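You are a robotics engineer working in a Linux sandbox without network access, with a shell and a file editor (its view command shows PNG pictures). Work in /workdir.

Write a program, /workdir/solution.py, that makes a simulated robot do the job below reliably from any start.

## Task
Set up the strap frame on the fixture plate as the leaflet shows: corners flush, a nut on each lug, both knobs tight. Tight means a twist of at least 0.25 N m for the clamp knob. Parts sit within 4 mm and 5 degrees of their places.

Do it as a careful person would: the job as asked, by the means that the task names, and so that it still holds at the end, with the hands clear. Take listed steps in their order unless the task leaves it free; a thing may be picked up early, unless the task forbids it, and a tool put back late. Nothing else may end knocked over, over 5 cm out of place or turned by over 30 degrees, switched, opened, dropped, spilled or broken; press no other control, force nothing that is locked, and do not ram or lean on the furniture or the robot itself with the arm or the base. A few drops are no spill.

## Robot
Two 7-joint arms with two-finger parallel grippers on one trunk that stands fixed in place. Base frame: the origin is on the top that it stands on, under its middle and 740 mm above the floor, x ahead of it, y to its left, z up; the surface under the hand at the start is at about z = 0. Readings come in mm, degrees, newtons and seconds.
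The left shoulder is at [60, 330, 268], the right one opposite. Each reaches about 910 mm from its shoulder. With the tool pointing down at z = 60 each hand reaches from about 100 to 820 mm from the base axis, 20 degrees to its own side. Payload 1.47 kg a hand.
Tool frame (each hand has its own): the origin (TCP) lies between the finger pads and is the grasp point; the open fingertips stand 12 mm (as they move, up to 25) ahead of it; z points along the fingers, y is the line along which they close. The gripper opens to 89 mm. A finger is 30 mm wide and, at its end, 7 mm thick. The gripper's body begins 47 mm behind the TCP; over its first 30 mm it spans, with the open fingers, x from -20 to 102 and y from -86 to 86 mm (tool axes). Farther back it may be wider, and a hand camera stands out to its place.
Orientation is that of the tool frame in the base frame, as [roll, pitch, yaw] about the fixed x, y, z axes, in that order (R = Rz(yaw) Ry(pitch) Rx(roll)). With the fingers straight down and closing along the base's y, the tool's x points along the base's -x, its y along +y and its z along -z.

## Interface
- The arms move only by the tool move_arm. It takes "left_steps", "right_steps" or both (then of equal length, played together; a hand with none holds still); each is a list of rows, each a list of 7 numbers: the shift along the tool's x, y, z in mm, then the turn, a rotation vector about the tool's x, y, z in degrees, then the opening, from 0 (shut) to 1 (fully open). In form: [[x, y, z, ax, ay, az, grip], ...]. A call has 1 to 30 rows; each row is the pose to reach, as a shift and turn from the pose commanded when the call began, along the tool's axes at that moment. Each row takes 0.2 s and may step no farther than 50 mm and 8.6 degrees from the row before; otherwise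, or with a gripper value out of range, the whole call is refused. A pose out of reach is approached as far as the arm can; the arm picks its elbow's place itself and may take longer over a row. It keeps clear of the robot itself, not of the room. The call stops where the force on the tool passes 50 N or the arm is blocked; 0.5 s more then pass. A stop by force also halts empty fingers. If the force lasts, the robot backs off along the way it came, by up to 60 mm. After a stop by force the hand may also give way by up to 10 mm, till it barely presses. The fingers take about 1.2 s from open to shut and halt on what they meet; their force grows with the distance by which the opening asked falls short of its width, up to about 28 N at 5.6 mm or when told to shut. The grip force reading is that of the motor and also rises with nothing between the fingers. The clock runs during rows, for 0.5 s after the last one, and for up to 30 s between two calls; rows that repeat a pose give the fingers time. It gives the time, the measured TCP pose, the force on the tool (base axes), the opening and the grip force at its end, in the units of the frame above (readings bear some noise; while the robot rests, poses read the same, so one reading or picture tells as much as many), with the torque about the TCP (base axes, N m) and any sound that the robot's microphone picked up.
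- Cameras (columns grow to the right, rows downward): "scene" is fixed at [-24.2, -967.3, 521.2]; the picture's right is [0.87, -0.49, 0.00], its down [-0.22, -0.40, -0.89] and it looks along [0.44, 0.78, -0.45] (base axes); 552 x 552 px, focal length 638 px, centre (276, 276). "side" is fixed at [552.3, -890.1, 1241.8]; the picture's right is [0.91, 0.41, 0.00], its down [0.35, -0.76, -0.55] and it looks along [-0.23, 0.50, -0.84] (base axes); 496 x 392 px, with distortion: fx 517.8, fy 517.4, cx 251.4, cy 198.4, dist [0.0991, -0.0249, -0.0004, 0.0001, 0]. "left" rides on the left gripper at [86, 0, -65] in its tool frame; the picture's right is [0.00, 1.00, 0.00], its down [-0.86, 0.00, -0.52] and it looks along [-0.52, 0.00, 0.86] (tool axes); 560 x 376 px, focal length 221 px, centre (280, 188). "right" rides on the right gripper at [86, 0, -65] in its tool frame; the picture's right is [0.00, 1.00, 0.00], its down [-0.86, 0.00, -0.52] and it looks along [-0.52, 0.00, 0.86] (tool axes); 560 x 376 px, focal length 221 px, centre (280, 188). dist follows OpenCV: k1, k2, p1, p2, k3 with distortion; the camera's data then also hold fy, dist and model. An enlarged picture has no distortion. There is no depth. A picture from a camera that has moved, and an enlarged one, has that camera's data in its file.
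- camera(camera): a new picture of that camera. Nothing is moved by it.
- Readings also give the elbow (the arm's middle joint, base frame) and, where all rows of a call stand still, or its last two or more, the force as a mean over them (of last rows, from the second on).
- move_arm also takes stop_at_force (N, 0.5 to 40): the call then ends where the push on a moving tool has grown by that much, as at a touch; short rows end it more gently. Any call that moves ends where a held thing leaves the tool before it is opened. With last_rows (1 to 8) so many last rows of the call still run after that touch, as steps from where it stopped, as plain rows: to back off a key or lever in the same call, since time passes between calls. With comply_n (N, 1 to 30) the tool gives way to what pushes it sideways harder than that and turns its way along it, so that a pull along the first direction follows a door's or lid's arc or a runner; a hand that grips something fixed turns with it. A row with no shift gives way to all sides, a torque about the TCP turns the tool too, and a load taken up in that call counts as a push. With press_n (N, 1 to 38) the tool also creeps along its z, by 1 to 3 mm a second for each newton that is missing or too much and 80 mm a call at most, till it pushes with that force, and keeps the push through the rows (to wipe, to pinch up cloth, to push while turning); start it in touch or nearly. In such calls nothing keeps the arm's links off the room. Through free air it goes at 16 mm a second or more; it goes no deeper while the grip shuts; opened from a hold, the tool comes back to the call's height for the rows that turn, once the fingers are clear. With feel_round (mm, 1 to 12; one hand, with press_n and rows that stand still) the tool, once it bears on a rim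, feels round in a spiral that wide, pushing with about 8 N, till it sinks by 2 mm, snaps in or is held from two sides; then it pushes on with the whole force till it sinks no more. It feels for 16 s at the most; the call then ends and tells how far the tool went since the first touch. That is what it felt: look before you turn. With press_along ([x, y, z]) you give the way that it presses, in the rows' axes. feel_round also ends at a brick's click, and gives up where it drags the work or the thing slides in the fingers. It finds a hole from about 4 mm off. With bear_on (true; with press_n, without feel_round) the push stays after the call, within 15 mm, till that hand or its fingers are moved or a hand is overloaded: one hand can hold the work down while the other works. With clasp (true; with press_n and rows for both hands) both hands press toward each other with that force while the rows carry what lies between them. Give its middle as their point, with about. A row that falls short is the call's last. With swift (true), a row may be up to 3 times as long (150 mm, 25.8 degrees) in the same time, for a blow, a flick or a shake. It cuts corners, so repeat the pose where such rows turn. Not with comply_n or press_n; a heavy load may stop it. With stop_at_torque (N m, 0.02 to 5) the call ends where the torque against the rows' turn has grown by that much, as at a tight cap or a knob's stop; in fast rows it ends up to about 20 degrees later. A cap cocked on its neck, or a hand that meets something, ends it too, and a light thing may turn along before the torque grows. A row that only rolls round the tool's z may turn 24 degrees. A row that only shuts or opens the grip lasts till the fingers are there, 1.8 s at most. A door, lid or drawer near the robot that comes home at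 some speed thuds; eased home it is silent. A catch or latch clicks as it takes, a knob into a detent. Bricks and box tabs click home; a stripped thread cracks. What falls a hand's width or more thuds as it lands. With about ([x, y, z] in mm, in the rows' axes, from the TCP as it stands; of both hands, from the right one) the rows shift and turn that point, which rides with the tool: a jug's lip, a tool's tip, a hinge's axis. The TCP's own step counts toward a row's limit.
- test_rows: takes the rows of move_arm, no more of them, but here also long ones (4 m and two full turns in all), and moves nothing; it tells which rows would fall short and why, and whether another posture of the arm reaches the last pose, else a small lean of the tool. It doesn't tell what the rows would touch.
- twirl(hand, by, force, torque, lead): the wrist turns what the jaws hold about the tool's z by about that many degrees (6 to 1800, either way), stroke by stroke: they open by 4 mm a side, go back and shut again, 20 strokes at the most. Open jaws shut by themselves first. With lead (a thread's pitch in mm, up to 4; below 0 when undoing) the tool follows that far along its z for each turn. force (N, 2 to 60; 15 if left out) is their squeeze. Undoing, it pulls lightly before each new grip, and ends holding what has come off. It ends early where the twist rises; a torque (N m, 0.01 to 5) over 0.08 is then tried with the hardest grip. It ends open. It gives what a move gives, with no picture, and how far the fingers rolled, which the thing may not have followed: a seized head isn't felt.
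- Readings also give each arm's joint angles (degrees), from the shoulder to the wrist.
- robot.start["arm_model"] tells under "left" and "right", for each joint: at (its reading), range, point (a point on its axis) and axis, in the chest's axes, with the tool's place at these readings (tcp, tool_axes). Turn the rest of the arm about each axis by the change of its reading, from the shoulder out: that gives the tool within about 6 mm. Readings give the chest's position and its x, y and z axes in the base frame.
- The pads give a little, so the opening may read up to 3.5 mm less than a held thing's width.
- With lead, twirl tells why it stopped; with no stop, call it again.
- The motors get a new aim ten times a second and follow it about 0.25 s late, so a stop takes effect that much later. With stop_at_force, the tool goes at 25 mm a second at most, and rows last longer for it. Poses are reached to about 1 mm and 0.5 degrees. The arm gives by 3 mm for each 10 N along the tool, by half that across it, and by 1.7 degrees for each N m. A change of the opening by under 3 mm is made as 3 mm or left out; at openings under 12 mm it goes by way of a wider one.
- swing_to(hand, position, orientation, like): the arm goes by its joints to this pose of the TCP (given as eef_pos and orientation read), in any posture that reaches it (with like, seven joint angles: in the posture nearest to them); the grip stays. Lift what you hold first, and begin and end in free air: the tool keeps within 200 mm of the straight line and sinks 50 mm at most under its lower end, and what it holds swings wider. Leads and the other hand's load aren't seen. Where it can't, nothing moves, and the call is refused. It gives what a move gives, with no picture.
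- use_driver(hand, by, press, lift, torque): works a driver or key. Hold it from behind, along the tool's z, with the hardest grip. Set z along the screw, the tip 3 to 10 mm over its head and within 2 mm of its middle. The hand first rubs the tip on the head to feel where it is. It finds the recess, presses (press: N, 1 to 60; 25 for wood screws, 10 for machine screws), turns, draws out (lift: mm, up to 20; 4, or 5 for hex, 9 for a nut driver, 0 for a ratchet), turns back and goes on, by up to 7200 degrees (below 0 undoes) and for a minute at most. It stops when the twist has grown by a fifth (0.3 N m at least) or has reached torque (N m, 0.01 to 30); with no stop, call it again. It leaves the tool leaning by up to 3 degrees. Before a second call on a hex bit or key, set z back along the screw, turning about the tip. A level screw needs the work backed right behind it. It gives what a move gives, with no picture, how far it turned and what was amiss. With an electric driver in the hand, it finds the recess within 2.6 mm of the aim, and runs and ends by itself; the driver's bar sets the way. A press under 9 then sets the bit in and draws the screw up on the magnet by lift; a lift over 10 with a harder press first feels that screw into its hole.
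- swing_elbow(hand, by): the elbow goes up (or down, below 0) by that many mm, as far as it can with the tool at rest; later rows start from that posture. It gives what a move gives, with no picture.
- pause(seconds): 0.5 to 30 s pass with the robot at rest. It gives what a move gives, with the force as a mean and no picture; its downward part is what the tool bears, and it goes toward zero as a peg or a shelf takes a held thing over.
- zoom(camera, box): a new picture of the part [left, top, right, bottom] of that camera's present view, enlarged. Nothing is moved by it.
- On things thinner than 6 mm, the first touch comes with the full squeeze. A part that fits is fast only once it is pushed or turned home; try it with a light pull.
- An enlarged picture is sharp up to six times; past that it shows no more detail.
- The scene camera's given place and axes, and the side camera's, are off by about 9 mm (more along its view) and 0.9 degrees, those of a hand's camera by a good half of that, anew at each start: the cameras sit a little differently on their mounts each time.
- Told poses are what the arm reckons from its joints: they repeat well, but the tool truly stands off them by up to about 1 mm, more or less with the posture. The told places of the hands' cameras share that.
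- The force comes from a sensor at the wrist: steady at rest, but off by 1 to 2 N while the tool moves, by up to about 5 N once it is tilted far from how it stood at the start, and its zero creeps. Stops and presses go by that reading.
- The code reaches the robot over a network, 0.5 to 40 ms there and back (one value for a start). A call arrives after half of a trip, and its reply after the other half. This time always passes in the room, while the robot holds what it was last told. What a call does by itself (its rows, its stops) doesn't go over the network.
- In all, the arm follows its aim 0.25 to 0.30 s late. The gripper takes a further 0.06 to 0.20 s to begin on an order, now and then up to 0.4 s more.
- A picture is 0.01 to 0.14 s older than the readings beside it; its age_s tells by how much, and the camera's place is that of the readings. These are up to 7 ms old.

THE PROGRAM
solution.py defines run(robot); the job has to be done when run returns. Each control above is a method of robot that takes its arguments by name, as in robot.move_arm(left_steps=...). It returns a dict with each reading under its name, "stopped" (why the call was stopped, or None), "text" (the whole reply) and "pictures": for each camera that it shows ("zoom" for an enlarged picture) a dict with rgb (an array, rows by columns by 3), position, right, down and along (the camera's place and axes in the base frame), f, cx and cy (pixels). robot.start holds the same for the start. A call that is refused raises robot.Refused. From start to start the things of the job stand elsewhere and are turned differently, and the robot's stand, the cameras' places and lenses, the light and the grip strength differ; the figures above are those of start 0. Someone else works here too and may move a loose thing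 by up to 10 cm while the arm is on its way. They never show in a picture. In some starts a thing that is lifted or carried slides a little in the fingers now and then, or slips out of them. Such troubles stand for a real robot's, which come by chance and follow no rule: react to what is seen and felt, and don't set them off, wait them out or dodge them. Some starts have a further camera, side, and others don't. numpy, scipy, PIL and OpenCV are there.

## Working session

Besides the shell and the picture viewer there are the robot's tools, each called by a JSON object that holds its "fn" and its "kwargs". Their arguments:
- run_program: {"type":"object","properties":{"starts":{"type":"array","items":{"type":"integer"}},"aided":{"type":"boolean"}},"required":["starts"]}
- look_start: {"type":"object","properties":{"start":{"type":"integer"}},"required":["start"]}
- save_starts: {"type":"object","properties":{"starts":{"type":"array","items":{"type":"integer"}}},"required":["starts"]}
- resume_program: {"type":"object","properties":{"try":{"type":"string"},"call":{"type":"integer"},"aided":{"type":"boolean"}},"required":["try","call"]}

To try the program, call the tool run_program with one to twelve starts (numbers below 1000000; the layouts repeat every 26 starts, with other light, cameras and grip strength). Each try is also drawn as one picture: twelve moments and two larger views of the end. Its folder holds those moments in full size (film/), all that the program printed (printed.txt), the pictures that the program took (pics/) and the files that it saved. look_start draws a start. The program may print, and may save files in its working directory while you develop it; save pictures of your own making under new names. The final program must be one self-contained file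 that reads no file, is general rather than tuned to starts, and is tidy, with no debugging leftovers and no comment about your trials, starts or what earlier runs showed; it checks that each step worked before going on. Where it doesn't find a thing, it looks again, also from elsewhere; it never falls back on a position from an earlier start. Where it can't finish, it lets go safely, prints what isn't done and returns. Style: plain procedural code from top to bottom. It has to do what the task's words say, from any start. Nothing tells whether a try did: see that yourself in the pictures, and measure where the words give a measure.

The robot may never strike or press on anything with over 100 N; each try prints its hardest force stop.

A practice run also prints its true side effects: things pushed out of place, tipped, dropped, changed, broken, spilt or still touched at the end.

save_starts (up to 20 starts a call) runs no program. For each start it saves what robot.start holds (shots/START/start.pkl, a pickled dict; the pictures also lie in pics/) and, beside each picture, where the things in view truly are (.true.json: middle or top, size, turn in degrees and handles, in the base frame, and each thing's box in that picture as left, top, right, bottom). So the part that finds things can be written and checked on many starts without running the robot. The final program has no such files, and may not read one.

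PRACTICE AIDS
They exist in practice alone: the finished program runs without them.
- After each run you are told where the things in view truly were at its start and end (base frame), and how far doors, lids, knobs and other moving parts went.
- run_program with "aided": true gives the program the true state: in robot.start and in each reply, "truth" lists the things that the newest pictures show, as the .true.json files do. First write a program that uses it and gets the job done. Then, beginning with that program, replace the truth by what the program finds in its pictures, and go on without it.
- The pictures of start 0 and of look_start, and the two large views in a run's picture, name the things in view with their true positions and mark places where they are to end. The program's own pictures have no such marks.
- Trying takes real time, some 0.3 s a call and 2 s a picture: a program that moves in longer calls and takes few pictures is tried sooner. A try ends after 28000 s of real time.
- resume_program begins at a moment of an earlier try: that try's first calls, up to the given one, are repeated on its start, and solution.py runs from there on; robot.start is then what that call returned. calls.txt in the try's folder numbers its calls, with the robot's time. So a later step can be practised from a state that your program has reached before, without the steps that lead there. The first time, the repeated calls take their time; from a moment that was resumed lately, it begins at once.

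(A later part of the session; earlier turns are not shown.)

View /workdir/m1.png

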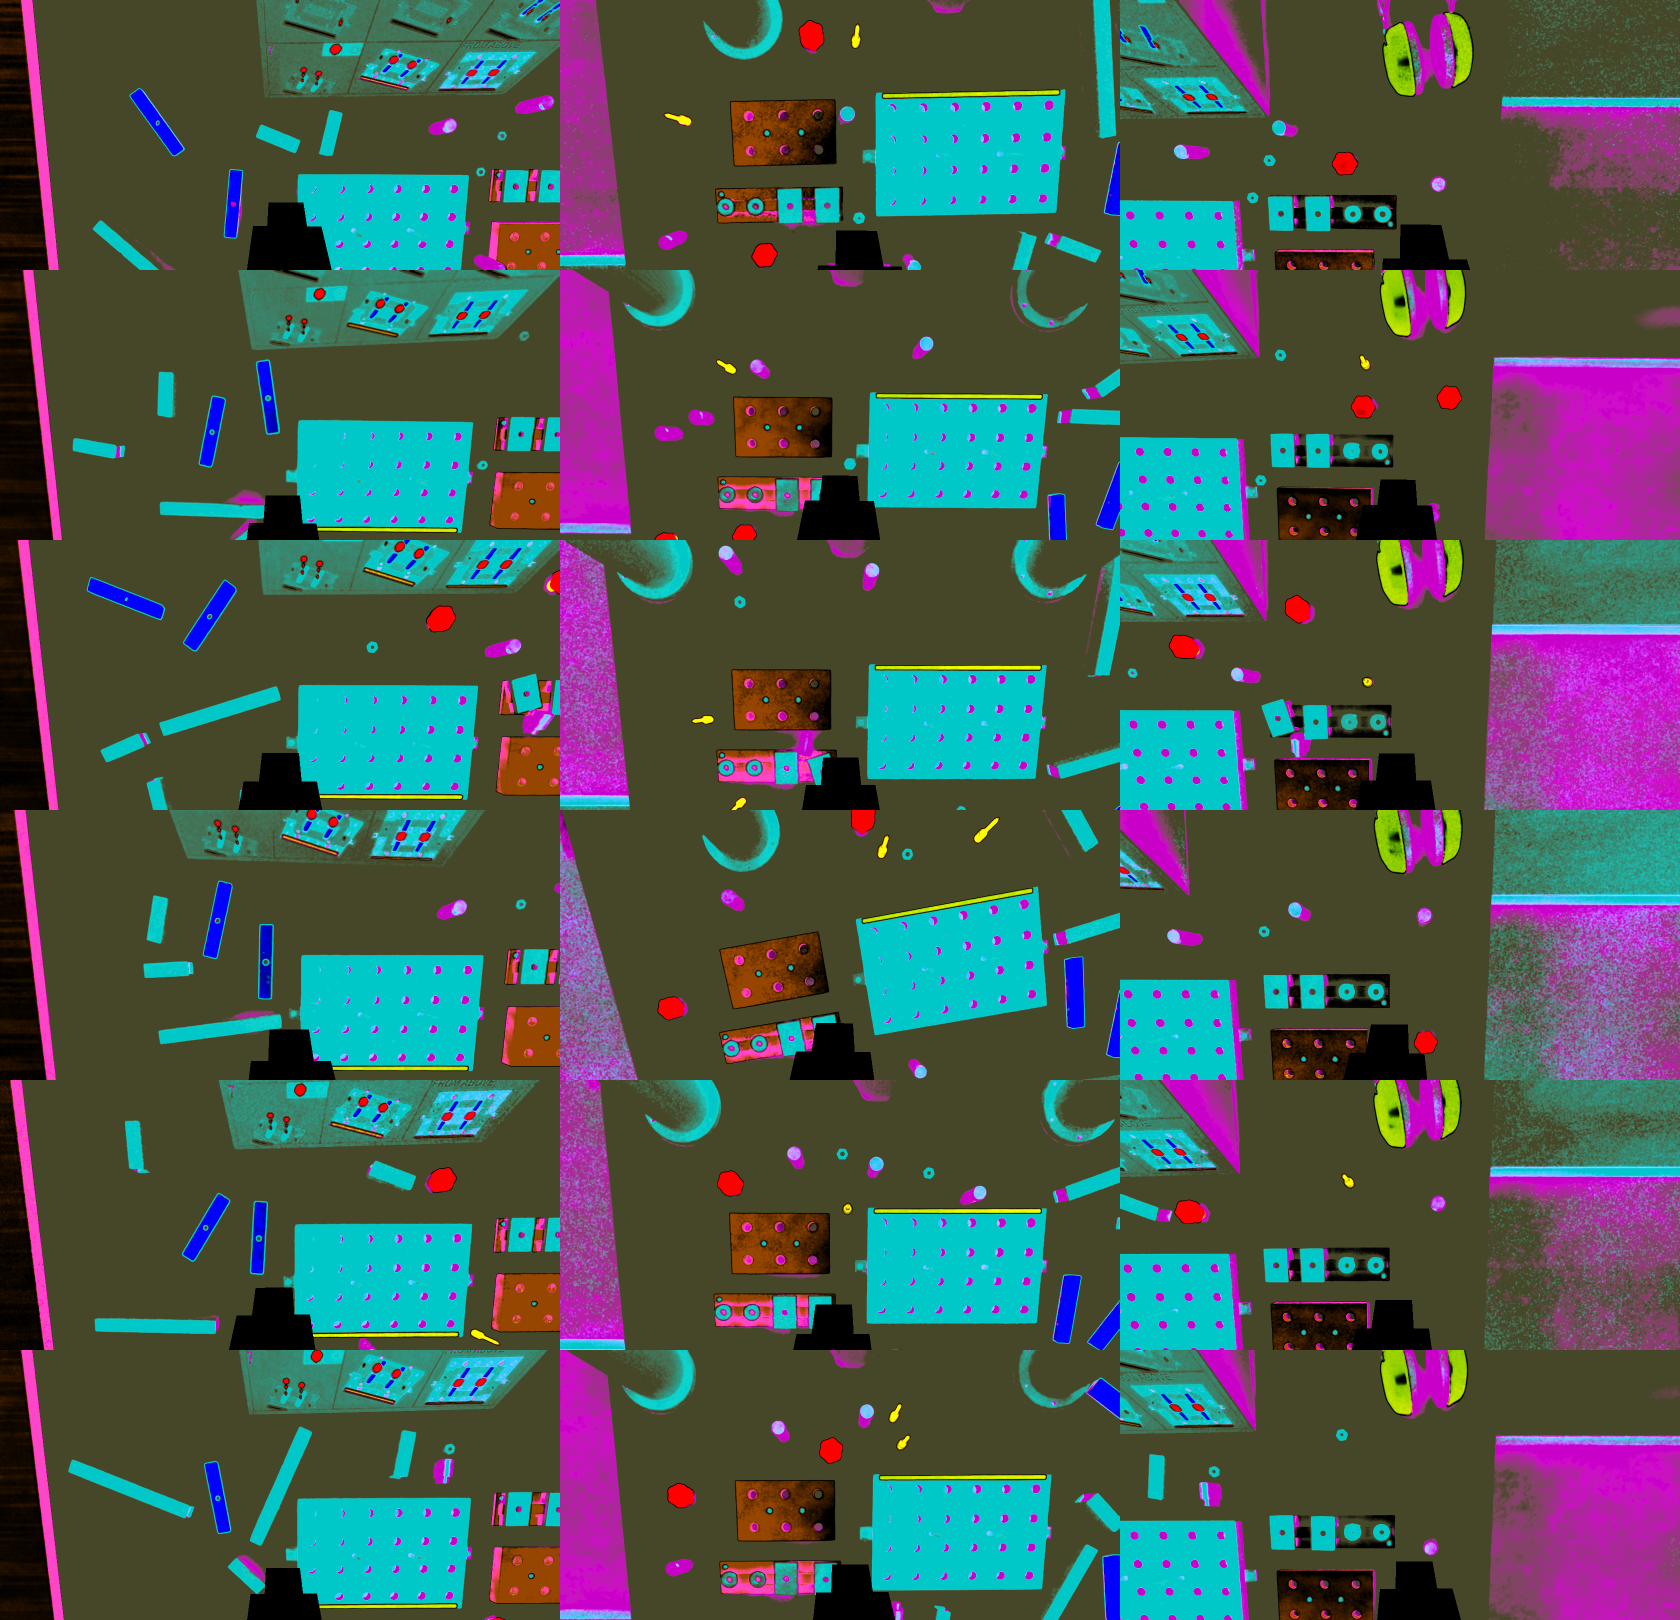

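```bash
cd /workdir; ls -la dev runs; cat dev/p1_shapes.py
```

```text
dev:
total 72
drwxr-xr-x 2 agent agent 4096 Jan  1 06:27 .
drwxr-xr-x 7 agent agent 4096 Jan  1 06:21 ..
-rw-r--r-- 1 agent agent 2051 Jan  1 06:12 base0.py
-rw-r--r-- 1 agent agent 2476 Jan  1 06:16 collect.py
-rw-r--r-- 1 agent agent 2656 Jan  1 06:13 kin0.py
-rw-r--r-- 1 agent agent 8850 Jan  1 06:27 p1_shapes.py
-rw-r--r-- 1 agent agent 9650 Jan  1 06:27 p2_vision.py
-rw-r--r-- 1 agent agent 2076 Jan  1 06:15 t_cal.py
-rw-r--r-- 1 agent agent 2100 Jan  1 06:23 t_data.py
-rw-r--r-- 1 agent agent 3779 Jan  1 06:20 t_geo.py
-rw-r--r-- 1 agent agent 2589 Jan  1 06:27 t_off.py
-rw-r--r-- 1 agent agent 8598 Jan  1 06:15 vis.py

runs:
total 96
drwxr-xr-x 24 agent agent 4096 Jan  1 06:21 .
drwxr-xr-x  7 agent agent 4096 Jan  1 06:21 ..
drwxr-xr-x  4 agent agent 4096 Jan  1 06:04 002_start0
drwxr-xr-x  4 agent agent 4096 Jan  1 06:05 003_start0
drwxr-xr-x  4 agent agent 4096 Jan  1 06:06 004_start0
drwxr-xr-x  4 agent agent 4096 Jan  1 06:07 005_start0
drwxr-xr-x  4 agent agent 4096 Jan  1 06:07 005_start1
drwxr-xr-x  4 agent agent 4096 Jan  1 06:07 005_start4
drwxr-xr-x  4 agent agent 4096 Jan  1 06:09 006_start0
drwxr-xr-x  4 agent agent 4096 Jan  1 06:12 007_start0
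drwxr-xr-x  4 agent agent 4096 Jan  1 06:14 008_start0
drwxr-xr-x  4 agent agent 4096 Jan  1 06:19 009_start0
drwxr-xr-x  4 agent agent 4096 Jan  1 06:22 010_start1
drwxr-xr-x  4 agent agent 4096 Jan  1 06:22 010_start10
drwxr-xr-x  4 agent agent 4096 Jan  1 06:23 010_start11
drwxr-xr-x  4 agent agent 4096 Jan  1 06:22 010_start12
drwxr-xr-x  4 agent agent 4096 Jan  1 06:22 010_start2
drwxr-xr-x  4 agent agent 4096 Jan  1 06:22 010_start3
drwxr-xr-x  4 agent agent 4096 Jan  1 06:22 010_start4
drwxr-xr-x  4 agent agent 4096 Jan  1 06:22 010_start5
drwxr-xr-x  4 agent agent 4096 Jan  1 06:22 010_start6
drwxr-xr-x  4 agent agent 4096 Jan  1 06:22 010_start7
drwxr-xr-x  4 agent agent 4096 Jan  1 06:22 010_start8
drwxr-xr-x  4 agent agent 4096 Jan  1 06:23 010_start9
"""Sets up the strap frame on the fixture plate, in the order of the leaflet.

Lengths are in mm and angles in degrees. A pose is a 4 x 4 matrix. A thing is a dict with its
kind and its pose; a kind's own origin lies under its middle, with z up as it is fitted.
"""
from types import SimpleNamespace

import cv2
import numpy as np
from numpy.linalg import inv, norm
from scipy.optimize import least_squares
from scipy.spatial import ConvexHull
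from scipy.spatial.transform import Rotation

job = SimpleNamespace()


class Trouble(Exception):
    """A step did not work."""


# ---------------------------------------------------------------- poses

def turn(rotvec):
    return Rotation.from_rotvec(rotvec, degrees=True).as_matrix()


def rotvec_of(axes):
    return Rotation.from_matrix(axes).as_rotvec(degrees=True)


def pose(place=(0, 0, 0), axes=np.eye(3)):
    T = np.eye(4)
    T[:3, :3], T[:3, 3] = axes, place
    return T


def flat(x, y, z=0, yaw=0):
    return pose((x, y, z), turn((0, 0, yaw)))


def raised(T, height):
    return flat(0, 0, height) @ T


def apply(T, points):
    return np.asarray(points) @ T[:3, :3].T + T[:3, 3]


def heading(direction):
    return np.degrees(np.arctan2(direction[1], direction[0]))


def lean(T):
    """The angle between a pose's z and the vertical."""
    return np.degrees(np.arccos(np.clip(T[2, 2], -1, 1)))


def hand_axes(yaw, tilt):
    """Fingers down, the camera on the side opposite to yaw and lifted by tilt."""
    return turn((0, 0, yaw)) @ turn((0, tilt, 0)) @ np.diag((-1.0, 1.0, -1.0))


# ---------------------------------------------------------------- shapes

def box(xs, ys, zs):
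    return np.array([(x, y, z) for x in xs for y in ys for z in zs], float)


def lathe(*profile, sides=40, at=(0, 0)):
    angles = np.arange(sides) * 2 * np.pi / sides
    return np.array([(at[0] + r * np.cos(a), at[1] + r * np.sin(a), z) for r, z in profile for a in angles])


def square_tube(length):
    arc = np.radians((0, 30, 60, 90))
    return np.array([(x, side * (10 + 2.5 * np.cos(a)), 12.5 + up * (10 + 2.5 * np.sin(a)))
                     for x in (-length / 2, length / 2) for side in (-1, 1) for up in (-1, 1) for a in arc])


def star_grip():
    angles = np.radians([lobe + off for lobe in range(0, 360, 60) for off in (-12, -6, 0, 6, 12)])
    radii = 18.75 + 1.25 * np.cos(6 * angles)
    return np.array([((r - inset) * np.cos(a), (r - inset) * np.sin(a), z)
                     for inset, z in ((0, 10), (0, 21.5), (2.3, 24)) for a, r in zip(angles, radii)])


def planes_of(piece):
    return np.unique(ConvexHull(piece).equations.round(5), axis=0)


def skin_of(piece, step):
    """Points spread over the surface of a convex piece."""
    points = []
    for a, b, c in piece[ConvexHull(piece).simplices]:
        n = int(max(norm(b - a), norm(c - a), norm(c - b)) / step) + 1
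        u, v = np.nonzero(np.add.outer(np.arange(n + 1), np.arange(n + 1)) <= n)
        points.append(a + np.outer(u, b - a) / n + np.outer(v, c - a) / n)
    points = np.vstack(points)
    return points[np.unique(np.rint(points / step * 1.5), axis=0, return_index=True)[1]]


def shape(pieces, holes=(), step=1.5, skin=3.0):
    """A model made of convex pieces, with its edges sampled; holes are (x, y, z, radius, facing)."""
    edges = []
    for piece in pieces:
        hull = ConvexHull(piece)
        for face, neighbours in enumerate(hull.neighbors):
            for corner, other in enumerate(neighbours):
                n1, n2 = hull.equations[face, :3], hull.equations[other, :3]
                if other > face and n1 @ n2 < 0.9999:
                    a, b = piece[np.delete(hull.simplices[face], corner)]
                    n = max(1, round(norm(b - a) / step))
                    edges += [(a + (b - a) * (k + 0.5) / n, (b - a) / n, n1, n2) for k in range(n)]
    for x, y, z, radius, facing in holes:
        n = max(16, round(2 * np.pi * radius / step))
        for a in np.arange(n) * 2 * np.pi / n:
            out, round_about = np.array((np.cos(a), np.sin(a), 0)), np.array((-np.sin(a), np.cos(a), 0))
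            edges.append(((x, y, z) + radius * out, round_about * 2 * np.pi * radius / n,
                          (0, 0, facing), (0, 0, facing)))
    point, along, n1, n2 = np.array(edges, float).transpose(1, 0, 2)
    corners, bend = np.vstack(pieces), (n1 * n2).sum(1)
    middle = (corners.min(0) + corners.max(0)) / 2
    return dict(pieces=pieces, hulls=[planes_of(piece) for piece in pieces], corners=corners, middle=middle,
                radius=norm(corners - middle, axis=1).max(), height=corners[:, 2].max(),
                skin=np.vstack([skin_of(piece, skin) for piece in pieces]), point=point, along=along, n1=n1, n2=n2,
                crease=np.where(bend > 0.99999, 1.0, np.where(bend < 0.6, 0.5, 0.0)))


def drilled(piece, radius, step=1.5):
    return shape([piece], [(0, 0, piece[:, 2].max(), radius, 1), (0, 0, 0, radius, -1)], step)


PLATE_TOP, STUD_TOP, PIN_TOP = 18, 50, 34
HOLES = [(x, y) for x in (-75, -25, 25, 75) for y in (-125, -75, -25, 25, 75, 125)]
STUDS = [(0, 50), (0, -50)]
PINS = [(25, 125), (-25, -125)]

SHAPES = {
    'plate': shape([box((-100, 100), (-150, 150), (-PLATE_TOP, 0))], [(x, y, 0, 8, 1) for x, y in HOLES], 3, 4),
    'plate fittings': shape([lathe((4.9, 0), (4.9, 48.5), (3.4, STUD_TOP), sides=16, at=at) for at in STUDS]
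                            + [box((-12, 12), (side * 150, side * 174), (-PLATE_TOP, -8)) for side in (-1, 1)]),
    'rack': shape([box((-52, 52), (-85, 85), (0, 15))],
                  [(x, y, 15, 8.4, 1) for x in (-28, 28) for y in (-56, 0, 56)], 3),
    'rail': shape([box((-29, 29), (-109, 109), (0, 4)), box((-9, 9), (-104, 104), (4, 15))], step=3),
    'leaflet': shape([np.vstack([box((0, 4), (-214, 214), (2,)), box((139, 143), (-214, 214), (271,))])], (), 8, 12),
    'column': shape([lathe((64, 0), (64, 12), sides=24), lathe((50, 12), (50, 190), sides=24),
                     lathe((62, 190), (62, 330), sides=24), box((-100, -40), (-35, 35), (0, 70))], (), 20, 8),
    'stand': shape([lathe((52, 0), (52, 135), sides=24), lathe((30, 135), (30, 400), sides=12)], (), 20, 8),
    'stop pin': shape([lathe((6.5, 0), (7.7, 1.2), (7.7, 12)), lathe((11.5, 12), (12.5, 13), (12.5, 40), (10.5, 42))]),
    'locating pin': shape([lathe((7, 0), (7.8, 0.8), (7.8, 14)), lathe((5.3, 14), (4, 15.5)),
                           lathe((4, 14), (4, 40), (2, 48))], step=1),
    'long tube': shape([square_tube(208)], step=2),
    'short tube': shape([square_tube(72)]),
    'lug': drilled(box((-29, 29), (-20, 20), (0, 6)), 5.7),
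    'nut': drilled(lathe((9.82, 0), (9.82, 9), sides=6), 4.2, 1),
    'bar': drilled(box((-62, 62), (-11, 11), (0, 10)), 5.6, 2),
    'washer': drilled(lathe((14, 0), (14, 4.6)), 5.3, 1),
    'knob': shape([star_grip(), lathe((9, 0), (9, 10))]),
}

# How each kind looks, and the least turn about its z after which it looks the same (0: any).
LOOKS = {
    'rack': ('wood', 180), 'rail': ('wood', 180), 'long tube': ('steel', 180), 'short tube': ('steel', 180),
    'lug': ('steel', 180), 'washer': ('steel', 0), 'nut': ('steel', 60), 'bar': ('blue', 180),
    'knob': ('red', 60), 'stop pin': ('black', 0), 'locating pin': ('brass', 0),
}

# The leaflet's steps: the kind and its place on the plate.
PLAN = ([('stop pin', flat(x, y, -12)) for x in (75, -75) for y in (75, -75)]
        + [('locating pin', flat(x, y, -14)) for x, y in PINS]
        + [('long tube', flat(x, 0, 0, 90)) for x in (49.5, -49.5)]
        + [('short tube', flat(0, y)) for y in (91.5, -91.5)]
        + [('lug', flat(x, y)) for x, y in PINS]
        + [('nut', flat(x, y, 6)) for x, y in PINS]
        + [('bar', flat(x, y, 25)) for x, y in STUDS]
        + [('washer', flat(x, y, 35)) for x, y in STUDS]
        + [('knob', flat(x, y, 40)) for x, y in STUDS])


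def finger_reach(width):
    """How far the fingertips stand ahead of the TCP; they swing on an arc."""
    return np.sqrt(52.6 ** 2 - ((width - 20) / 2) ** 2) - 27.3


def finger_boxes(inner, outer):
    """Both fingers as (low, high) corners in the tool's frame, for all openings from inner to outer."""
    tip, back = finger_reach(np.clip(20, inner, outer)), min(finger_reach(inner), finger_reach(outer))
    sections = ((15, 7, back - 19, tip), (15, 13.5, back - 42, back - 19), (13, 24, back - 54, back - 42),
                (13, 43, -75, back - 54))
    return [np.sort([(-half, side * inner / 2, low), (half, side * (outer / 2 + thick), high)], axis=0)
            for half, thick, low, high in sections for side in (-1, 1)]


BODY_BOXES = [np.array(corners, float) for corners in (
    ((-25, -50, -75), (25, 50, -47)), ((-54, -50, -150), (40, 50, -72)), ((20, -24, -115), (103, 24, -47)),
    ((-46, -46, -290), (46, 46, -150)))]
CAMERA = pose((86, 0, -65), turn((0, -31.1, 0)) @ turn((0, 0, 90)))
```

```bash
cd /workdir; cat dev/p2_vision.py; cat dev/t_off.py
```

```text
# ---------------------------------------------------------------- fitting shapes to pictures

def make_view(picture, hand, tool_pose, width):
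    """A picture with its camera's pose, as told and as calibrated, and the fingers that are in the way."""
    axes = Rotation.from_matrix(np.array([picture['right'], picture['down'], picture['along']]).T).as_matrix()
    told = pose(picture['position'], axes)
    fingers = [apply(tool_pose, box(*(corners + ((-1,), (1,))).T)) for corners in finger_boxes(width, width)]
    return dict(rgb=picture['rgb'], told=told, eye=told @ job.camera_fix[hand], hand=hand, f=picture['f'],
                centre=np.array((picture['cx'], picture['cy'])), size=np.array(picture['rgb'].shape[1::-1]),
                fingers=fingers, finger_hulls=[planes_of(piece) for piece in fingers], cache={})


def pixels(view, points):
    local = apply(inv(view['eye']), points)
    return view['centre'] + view['f'] * local[..., :2] / np.maximum(local[..., 2:], 1)


def hidden(points, eye, hulls):
    """Which points lie behind or inside one of the convex hulls, seen from the eye."""
    out = np.zeros(len(points), bool)
    for planes in hulls:
        rate = (eye - points) @ planes[:, :3].T + 1e-9
        crossing = -(points @ planes[:, :3].T + planes[:, 3] + 0.15) / rate
        enter = np.where(rate < 0, crossing, -np.inf).max(1)
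        leave = np.where(rate > 0, crossing, np.inf).min(1)
        out |= (enter < leave) & (leave > 0) & (enter < 1)
    return out


def in_sight(view, points, others):
    """Which points the view shows, past the fingers and the other things."""
    uv, eye = pixels(view, points), view['eye'][:3, 3]
    seen = ((uv > 4) & (uv < view['size'] - 4)).all(1) & ~hidden(points, eye, view['finger_hulls'])
    rays = (points - eye) / norm(points - eye, axis=1)[:, None]
    for other in others:
        model, back = SHAPES[other['kind']], inv(other['pose'])
        near = seen & (norm(np.cross(rays, middle_of(other) - eye), axis=1) < model['radius'])
        if near.any():
            seen[near] = ~hidden(apply(back, points[near]), apply(back, eye), model['hulls'])
    return seen


def middle_of(thing):
    return apply(thing['pose'], SHAPES[thing['kind']]['middle'])


def outline(view, model, T, others):
    """The edge points that the view should show: places, pixels, normals in the picture and weights."""
    eye = apply(inv(T), view['eye'][:3, 3])
    front1, front2 = (((eye - model['point']) * model[side]).sum(1) > 0 for side in ('n1', 'n2'))
    weight = np.where(front1 != front2, 1.0, model['crease'] * front1)
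    keep = np.flatnonzero(weight)
    keep = keep[::len(keep) // 600 + 1]
    keep = keep[~hidden(model['point'][keep], eye, model['hulls'])]
    keep = keep[in_sight(view, apply(T, model['point'][keep]), others)]
    points = apply(T, model['point'][keep])
    uv = pixels(view, points)
    tangent = (pixels(view, points + 0.01 * model['along'][keep] @ T[:3, :3].T) - uv) * 100
    length = norm(tangent, axis=1) + 1e-6
    return points, uv, tangent[:, ::-1] * (-1, 1) / length[:, None], weight[keep] * length


def edge_strength(view, uv, normal, step, reach):
    """The contrast across each edge point, at so many steps to either side of it."""
    level = int(np.clip(np.log2(step) + 0.5, 0, 3))
    if level not in view['cache']:
        view['cache'][level] = cv2.GaussianBlur(view['rgb'].astype(np.float32), (0, 0), 0.7 * 2 ** level)
    line = uv[:, None] - 0.5 + normal[:, None] * np.arange(-reach - 1, reach + 2)[:, None] * step
    slide = normal[:, None, ::-1] * (1.2 * step, -1.2 * step)
    colour = sum(cv2.remap(view['cache'][level], (line + k * slide).astype(np.float32), None, cv2.INTER_LINEAR,
                           borderMode=cv2.BORDER_REPLICATE) for k in (-1, 0, 1)) / 3
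    slope = colour[:, 2:] - colour[:, :-2]
    return np.sqrt(slope.mean(2) ** 2 + 3 * slope.var(2)) / (colour.mean((1, 2))[:, None] + 25)


def edge_readings(views, model, T, basis, others, scale, reach):
    """For all edge points: how they shift with the pose, the contrast round them and their weight."""
    shifts, strengths, weights = [np.zeros((0, 6))], [np.zeros((0, 2 * reach + 1))], [np.zeros(0)]
    for view in views:
        points, uv, normal, weight = outline(view, model, T, others)
        if len(points) >= 8:
            arm = points - apply(T, model['middle'])
            motion = basis[:3].T[:, None] + np.cross(np.radians(basis[3:].T)[:, None], arm)
            shift = ((pixels(view, points + 0.001 * motion) - uv) * normal).sum(2).T * 1000
            step = max(1.0, np.percentile(norm(shift, axis=1), 90) * scale / 7)
            shifts.append(shift / step)
            strengths.append(edge_strength(view, uv, normal, step, reach))
            weights.append(weight / max(2 * step, weight.mean()))
    return np.vstack(shifts), np.vstack(strengths), np.concatenate(weights)


TRIALS = np.vstack([np.zeros(6), np.random.default_rng(0).uniform(-1, 1, (1200, 6))])


def fit(views, kind, T, spread, others=(), axes=np.eye(3), rounds=4):
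    """Moves a pose, by about its spread along and round the axes, till the shape's edges lie on the
    pictures' edges. Gives the pose and the share of the outline that was found."""
    model, spread = SHAPES[kind], np.array(spread, float)
    basis, free = np.kron(np.eye(2), axes) * spread, spread > 0
    moved, share = np.zeros(6), 0.0
    for scale in [0.5 ** k for k in range(rounds)] + [0, 0, 0]:
        reach = 10 if scale else 4
        shift, strength, weight = edge_readings(views, model, T, basis, others, scale, reach)
        rows = np.arange(len(shift))
        if not len(rows):
            return T, 0.0
        if scale:
            response = strength / (strength + 0.12) * weight[:, None] / weight.sum()
            response[:, [0, -1]] = np.median(response, axis=1)[:, None]
            trials = TRIALS * scale * free
            at = np.clip(np.rint(trials @ shift.T).astype(int) + reach, 0, 2 * reach)
            change = trials[(response[rows, at].sum(1) - 0.01 * ((trials + moved) ** 2).sum(1)).argmax()]
        else:
            inner = strength[:, 1:-1]
            peaks = inner * (inner >= strength[:, :-2]) * (inner >= strength[:, 2:])
            best = (peaks * np.exp(-np.arange(1 - reach, reach) ** 2 / 8)).argmax(1)
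            before, top, after = (strength[rows, best + k] for k in range(3))
            offset = best + 1 - reach + np.clip((after - before) / (2 * (2 * top - before - after) + 1e-6), -0.5, 0.5)
            trust = weight * peaks[rows, best] ** 2 / (top ** 2 + 0.06 ** 2)
            change = np.zeros(6)
            for _ in range(5):
                w = trust / (1 + (offset - shift @ change) ** 2) ** 2
                change = np.linalg.solve(shift.T @ (shift * w[:, None]) + 4 * np.eye(6),
                                         shift.T @ (w * offset) - 4 * moved)
            share = (trust / (1 + ((offset - shift @ change) / 1.5) ** 4)).sum() / weight.sum()
        moved += change
        twist, middle = basis @ change, apply(T, model['middle'])
        T = pose(middle + twist[:3], turn(twist[3:])) @ pose(-middle) @ T
    return T, share


# ---------------------------------------------------------------- finding things by colour

def ramp(value, low, high):
    return np.clip((value - low) / (high - low), 0, 1)


def tints(view):
    """Per pixel: log brightness, log of red over green and log of blue over green."""
    red, green, blue = np.log(cv2.GaussianBlur(view['rgb'].astype(np.float32), (0, 0), 1.0) + 6).transpose(2, 0, 1)
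    return np.dstack([(red + green + blue) / 3, red - green, blue - green])


def finger_mask(view):
    mask = np.zeros(view['rgb'].shape[:2], np.uint8)
    for piece in view['fingers']:
        cv2.fillConvexPoly(mask, cv2.convexHull(pixels(view, piece).astype(np.int32)), 1)
    return cv2.dilate(mask, np.ones((9, 9), np.uint8)) > 0


def learn_table_tint(view):
    """The bench top's tint in this hand's camera: the commonest one among the brighter pixels."""
    values = tints(view)[~finger_mask(view)][::7]
    values = values[values[:, 0] > np.percentile(values[:, 0], 50)]
    tint = np.median(values, axis=0)
    for _ in range(5):
        tint = np.median(values[norm(values[:, 1:] - tint[1:], axis=1) < 0.08], axis=0)
    job.table_tint[view['hand']] = tint


def colour_map(view, colour):
    """Per pixel, from 0 to 1, how well it matches a colour; NaN where the fingers are."""
    if 'table' not in view['cache']:
        light, red, blue = (tints(view) - job.table_tint[view['hand']]).transpose(2, 0, 1)
        cool = blue - red
        table = ramp(np.abs(cool), 0.2, 0.1) * ramp(light, -1.2, -0.9)
        maps = dict(table=table,
                    red=ramp(red, 0.4, 0.6),
                    blue=ramp(cool, 0.55, 0.8),
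                    wood=ramp(red, 0.08, 0.18) * ramp(red, 0.6, 0.45) * ramp(blue, -0.1, -0.2),
                    brass=ramp(blue + 0.8 * red, -0.2, -0.4) * ramp(red, 0.02, 0.1),
                    black=ramp(light, -0.8, -1.15) * ramp(np.hypot(red, blue), 0.55, 0.4),
                    steel=ramp(cool, 0.08, 0.18) * ramp(cool, 0.7, 0.5) * ramp(light, -1.4, -1.1))
        fingers = finger_mask(view)
        view['cache'].update({name: np.where(fingers, np.nan, m).astype(np.float32) for name, m in maps.items()})
    return view['cache'][colour]


def colour_at(view, colour, points):
    uv = np.atleast_2d(pixels(view, points) - 0.5).astype(np.float32)
    return cv2.remap(colour_map(view, colour), uv.reshape(len(uv), -1, 2), None, cv2.INTER_NEAREST,
                     borderValue=np.nan).reshape(points.shape[:-1])
import sys,pickle,time,os,json,glob
exec(open('/workdir/dev/p1_shapes.py').read()+open('/workdir/dev/p2_vision.py').read())
from PIL import Image
np.set_printoptions(suppress=True,linewidth=170,precision=2)
def tool_of(l):
    h=l['hand'];return pose(l['state'][h+'_eef_pos'],Rotation.from_euler('xyz',l['state'][h+'_orientation'],degrees=True).as_matrix())
def vw(l,pic=None): return make_view(pic or l['pic'],l['hand'],tool_of(l),0)
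def load(s):
    L=pickle.load(open('/workdir/runs/%s/log.pkl'%('009_start0' if s==0 else f'010_start{s}'),'rb'))
    job.camera_fix=dict(left=np.eye(4),right=np.eye(4)); job.table_tint={}
    c=L[0]['plate']; marks=box((-75,75),(-125,125),(0,)); job.plate={}; job.info={}
    for h in('left','right'):
        seen=[];sh=[]
        for l in L:
            if l['hand']==h and l['tag']=='cal':
                v=vw(l)
                T,a=fit([v],'plate',flat(c[0]+4,c[1]-4,18),(20,20,18,0,0,1.5))
                T,a=fit([v],'plate',T,(3,3,3,1.2,1.2,1.2),rounds=2); seen.append((v['told'],T)); sh.append(a)
        def res(v):
            fix=pose(v[:3],turn(v[3:6])); P=flat(*v[6:])
            return np.concatenate([(apply(t@fix@inv(t)@T,marks)-apply(P,marks)).ravel() for t,T in seen]+[[(v[8]-18)*.5]])
        r=least_squares(res,[0,0,0,0,0,0,*c,0]); job.camera_fix[h]=pose(r.x[:3],turn(r.x[3:6])); job.plate[h]=flat(*r.x[6:])
        job.info[h]=(r.x[6:]-[*c,0],np.array(sh),np.sqrt((r.fun**2).mean()).round(2))
    V=[]
    for i,l in enumerate(L):
        if l['tag']=='survey':
            t=[L[i+k]['pic'] for k in(1,2,3,4)]; w=l['pic']['rgb']
            g=[np.clip(t[k]['rgb']*(w[k//2*188:k//2*188+188,k%2*280:k%2*280+280].mean()/t[k]['rgb'].mean()),0,255).astype(np.uint8) for k in range(4)]
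            pic=dict(t[0]); pic['rgb']=np.vstack([np.hstack(g[:2]),np.hstack(g[2:])])
            v=vw(l,pic); V.append(v)
            if l['hand'] not in job.table_tint: learn_table_tint(v)
    return L,V
if __name__=='__main__':
    ims=[]
    for s in range(13):
        L,V=load(s); print(s,*job.info.values(),*job.table_tint.values())
        if s in(1,4,5,6,9,10):
            for v in (V[3],V[4],V[6]):
                o=sum(np.nan_to_num(colour_map(v,k))[...,None]*np.array(c) for k,c in dict(table=(70,70,40),red=(255,0,0),blue=(0,0,255),wood=(150,70,0),brass=(100,185,0),black=(200,0,200),steel=(0,200,200)).items())
                ims.append(cv2.resize(np.clip(o,0,255).astype(np.uint8),(560,376),interpolation=cv2.INTER_AREA)[:270])
    Image.fromarray(np.vstack([np.hstack(ims[i:i+3]) for i in range(0,18,3)])).save('/workdir/m1.png')
```

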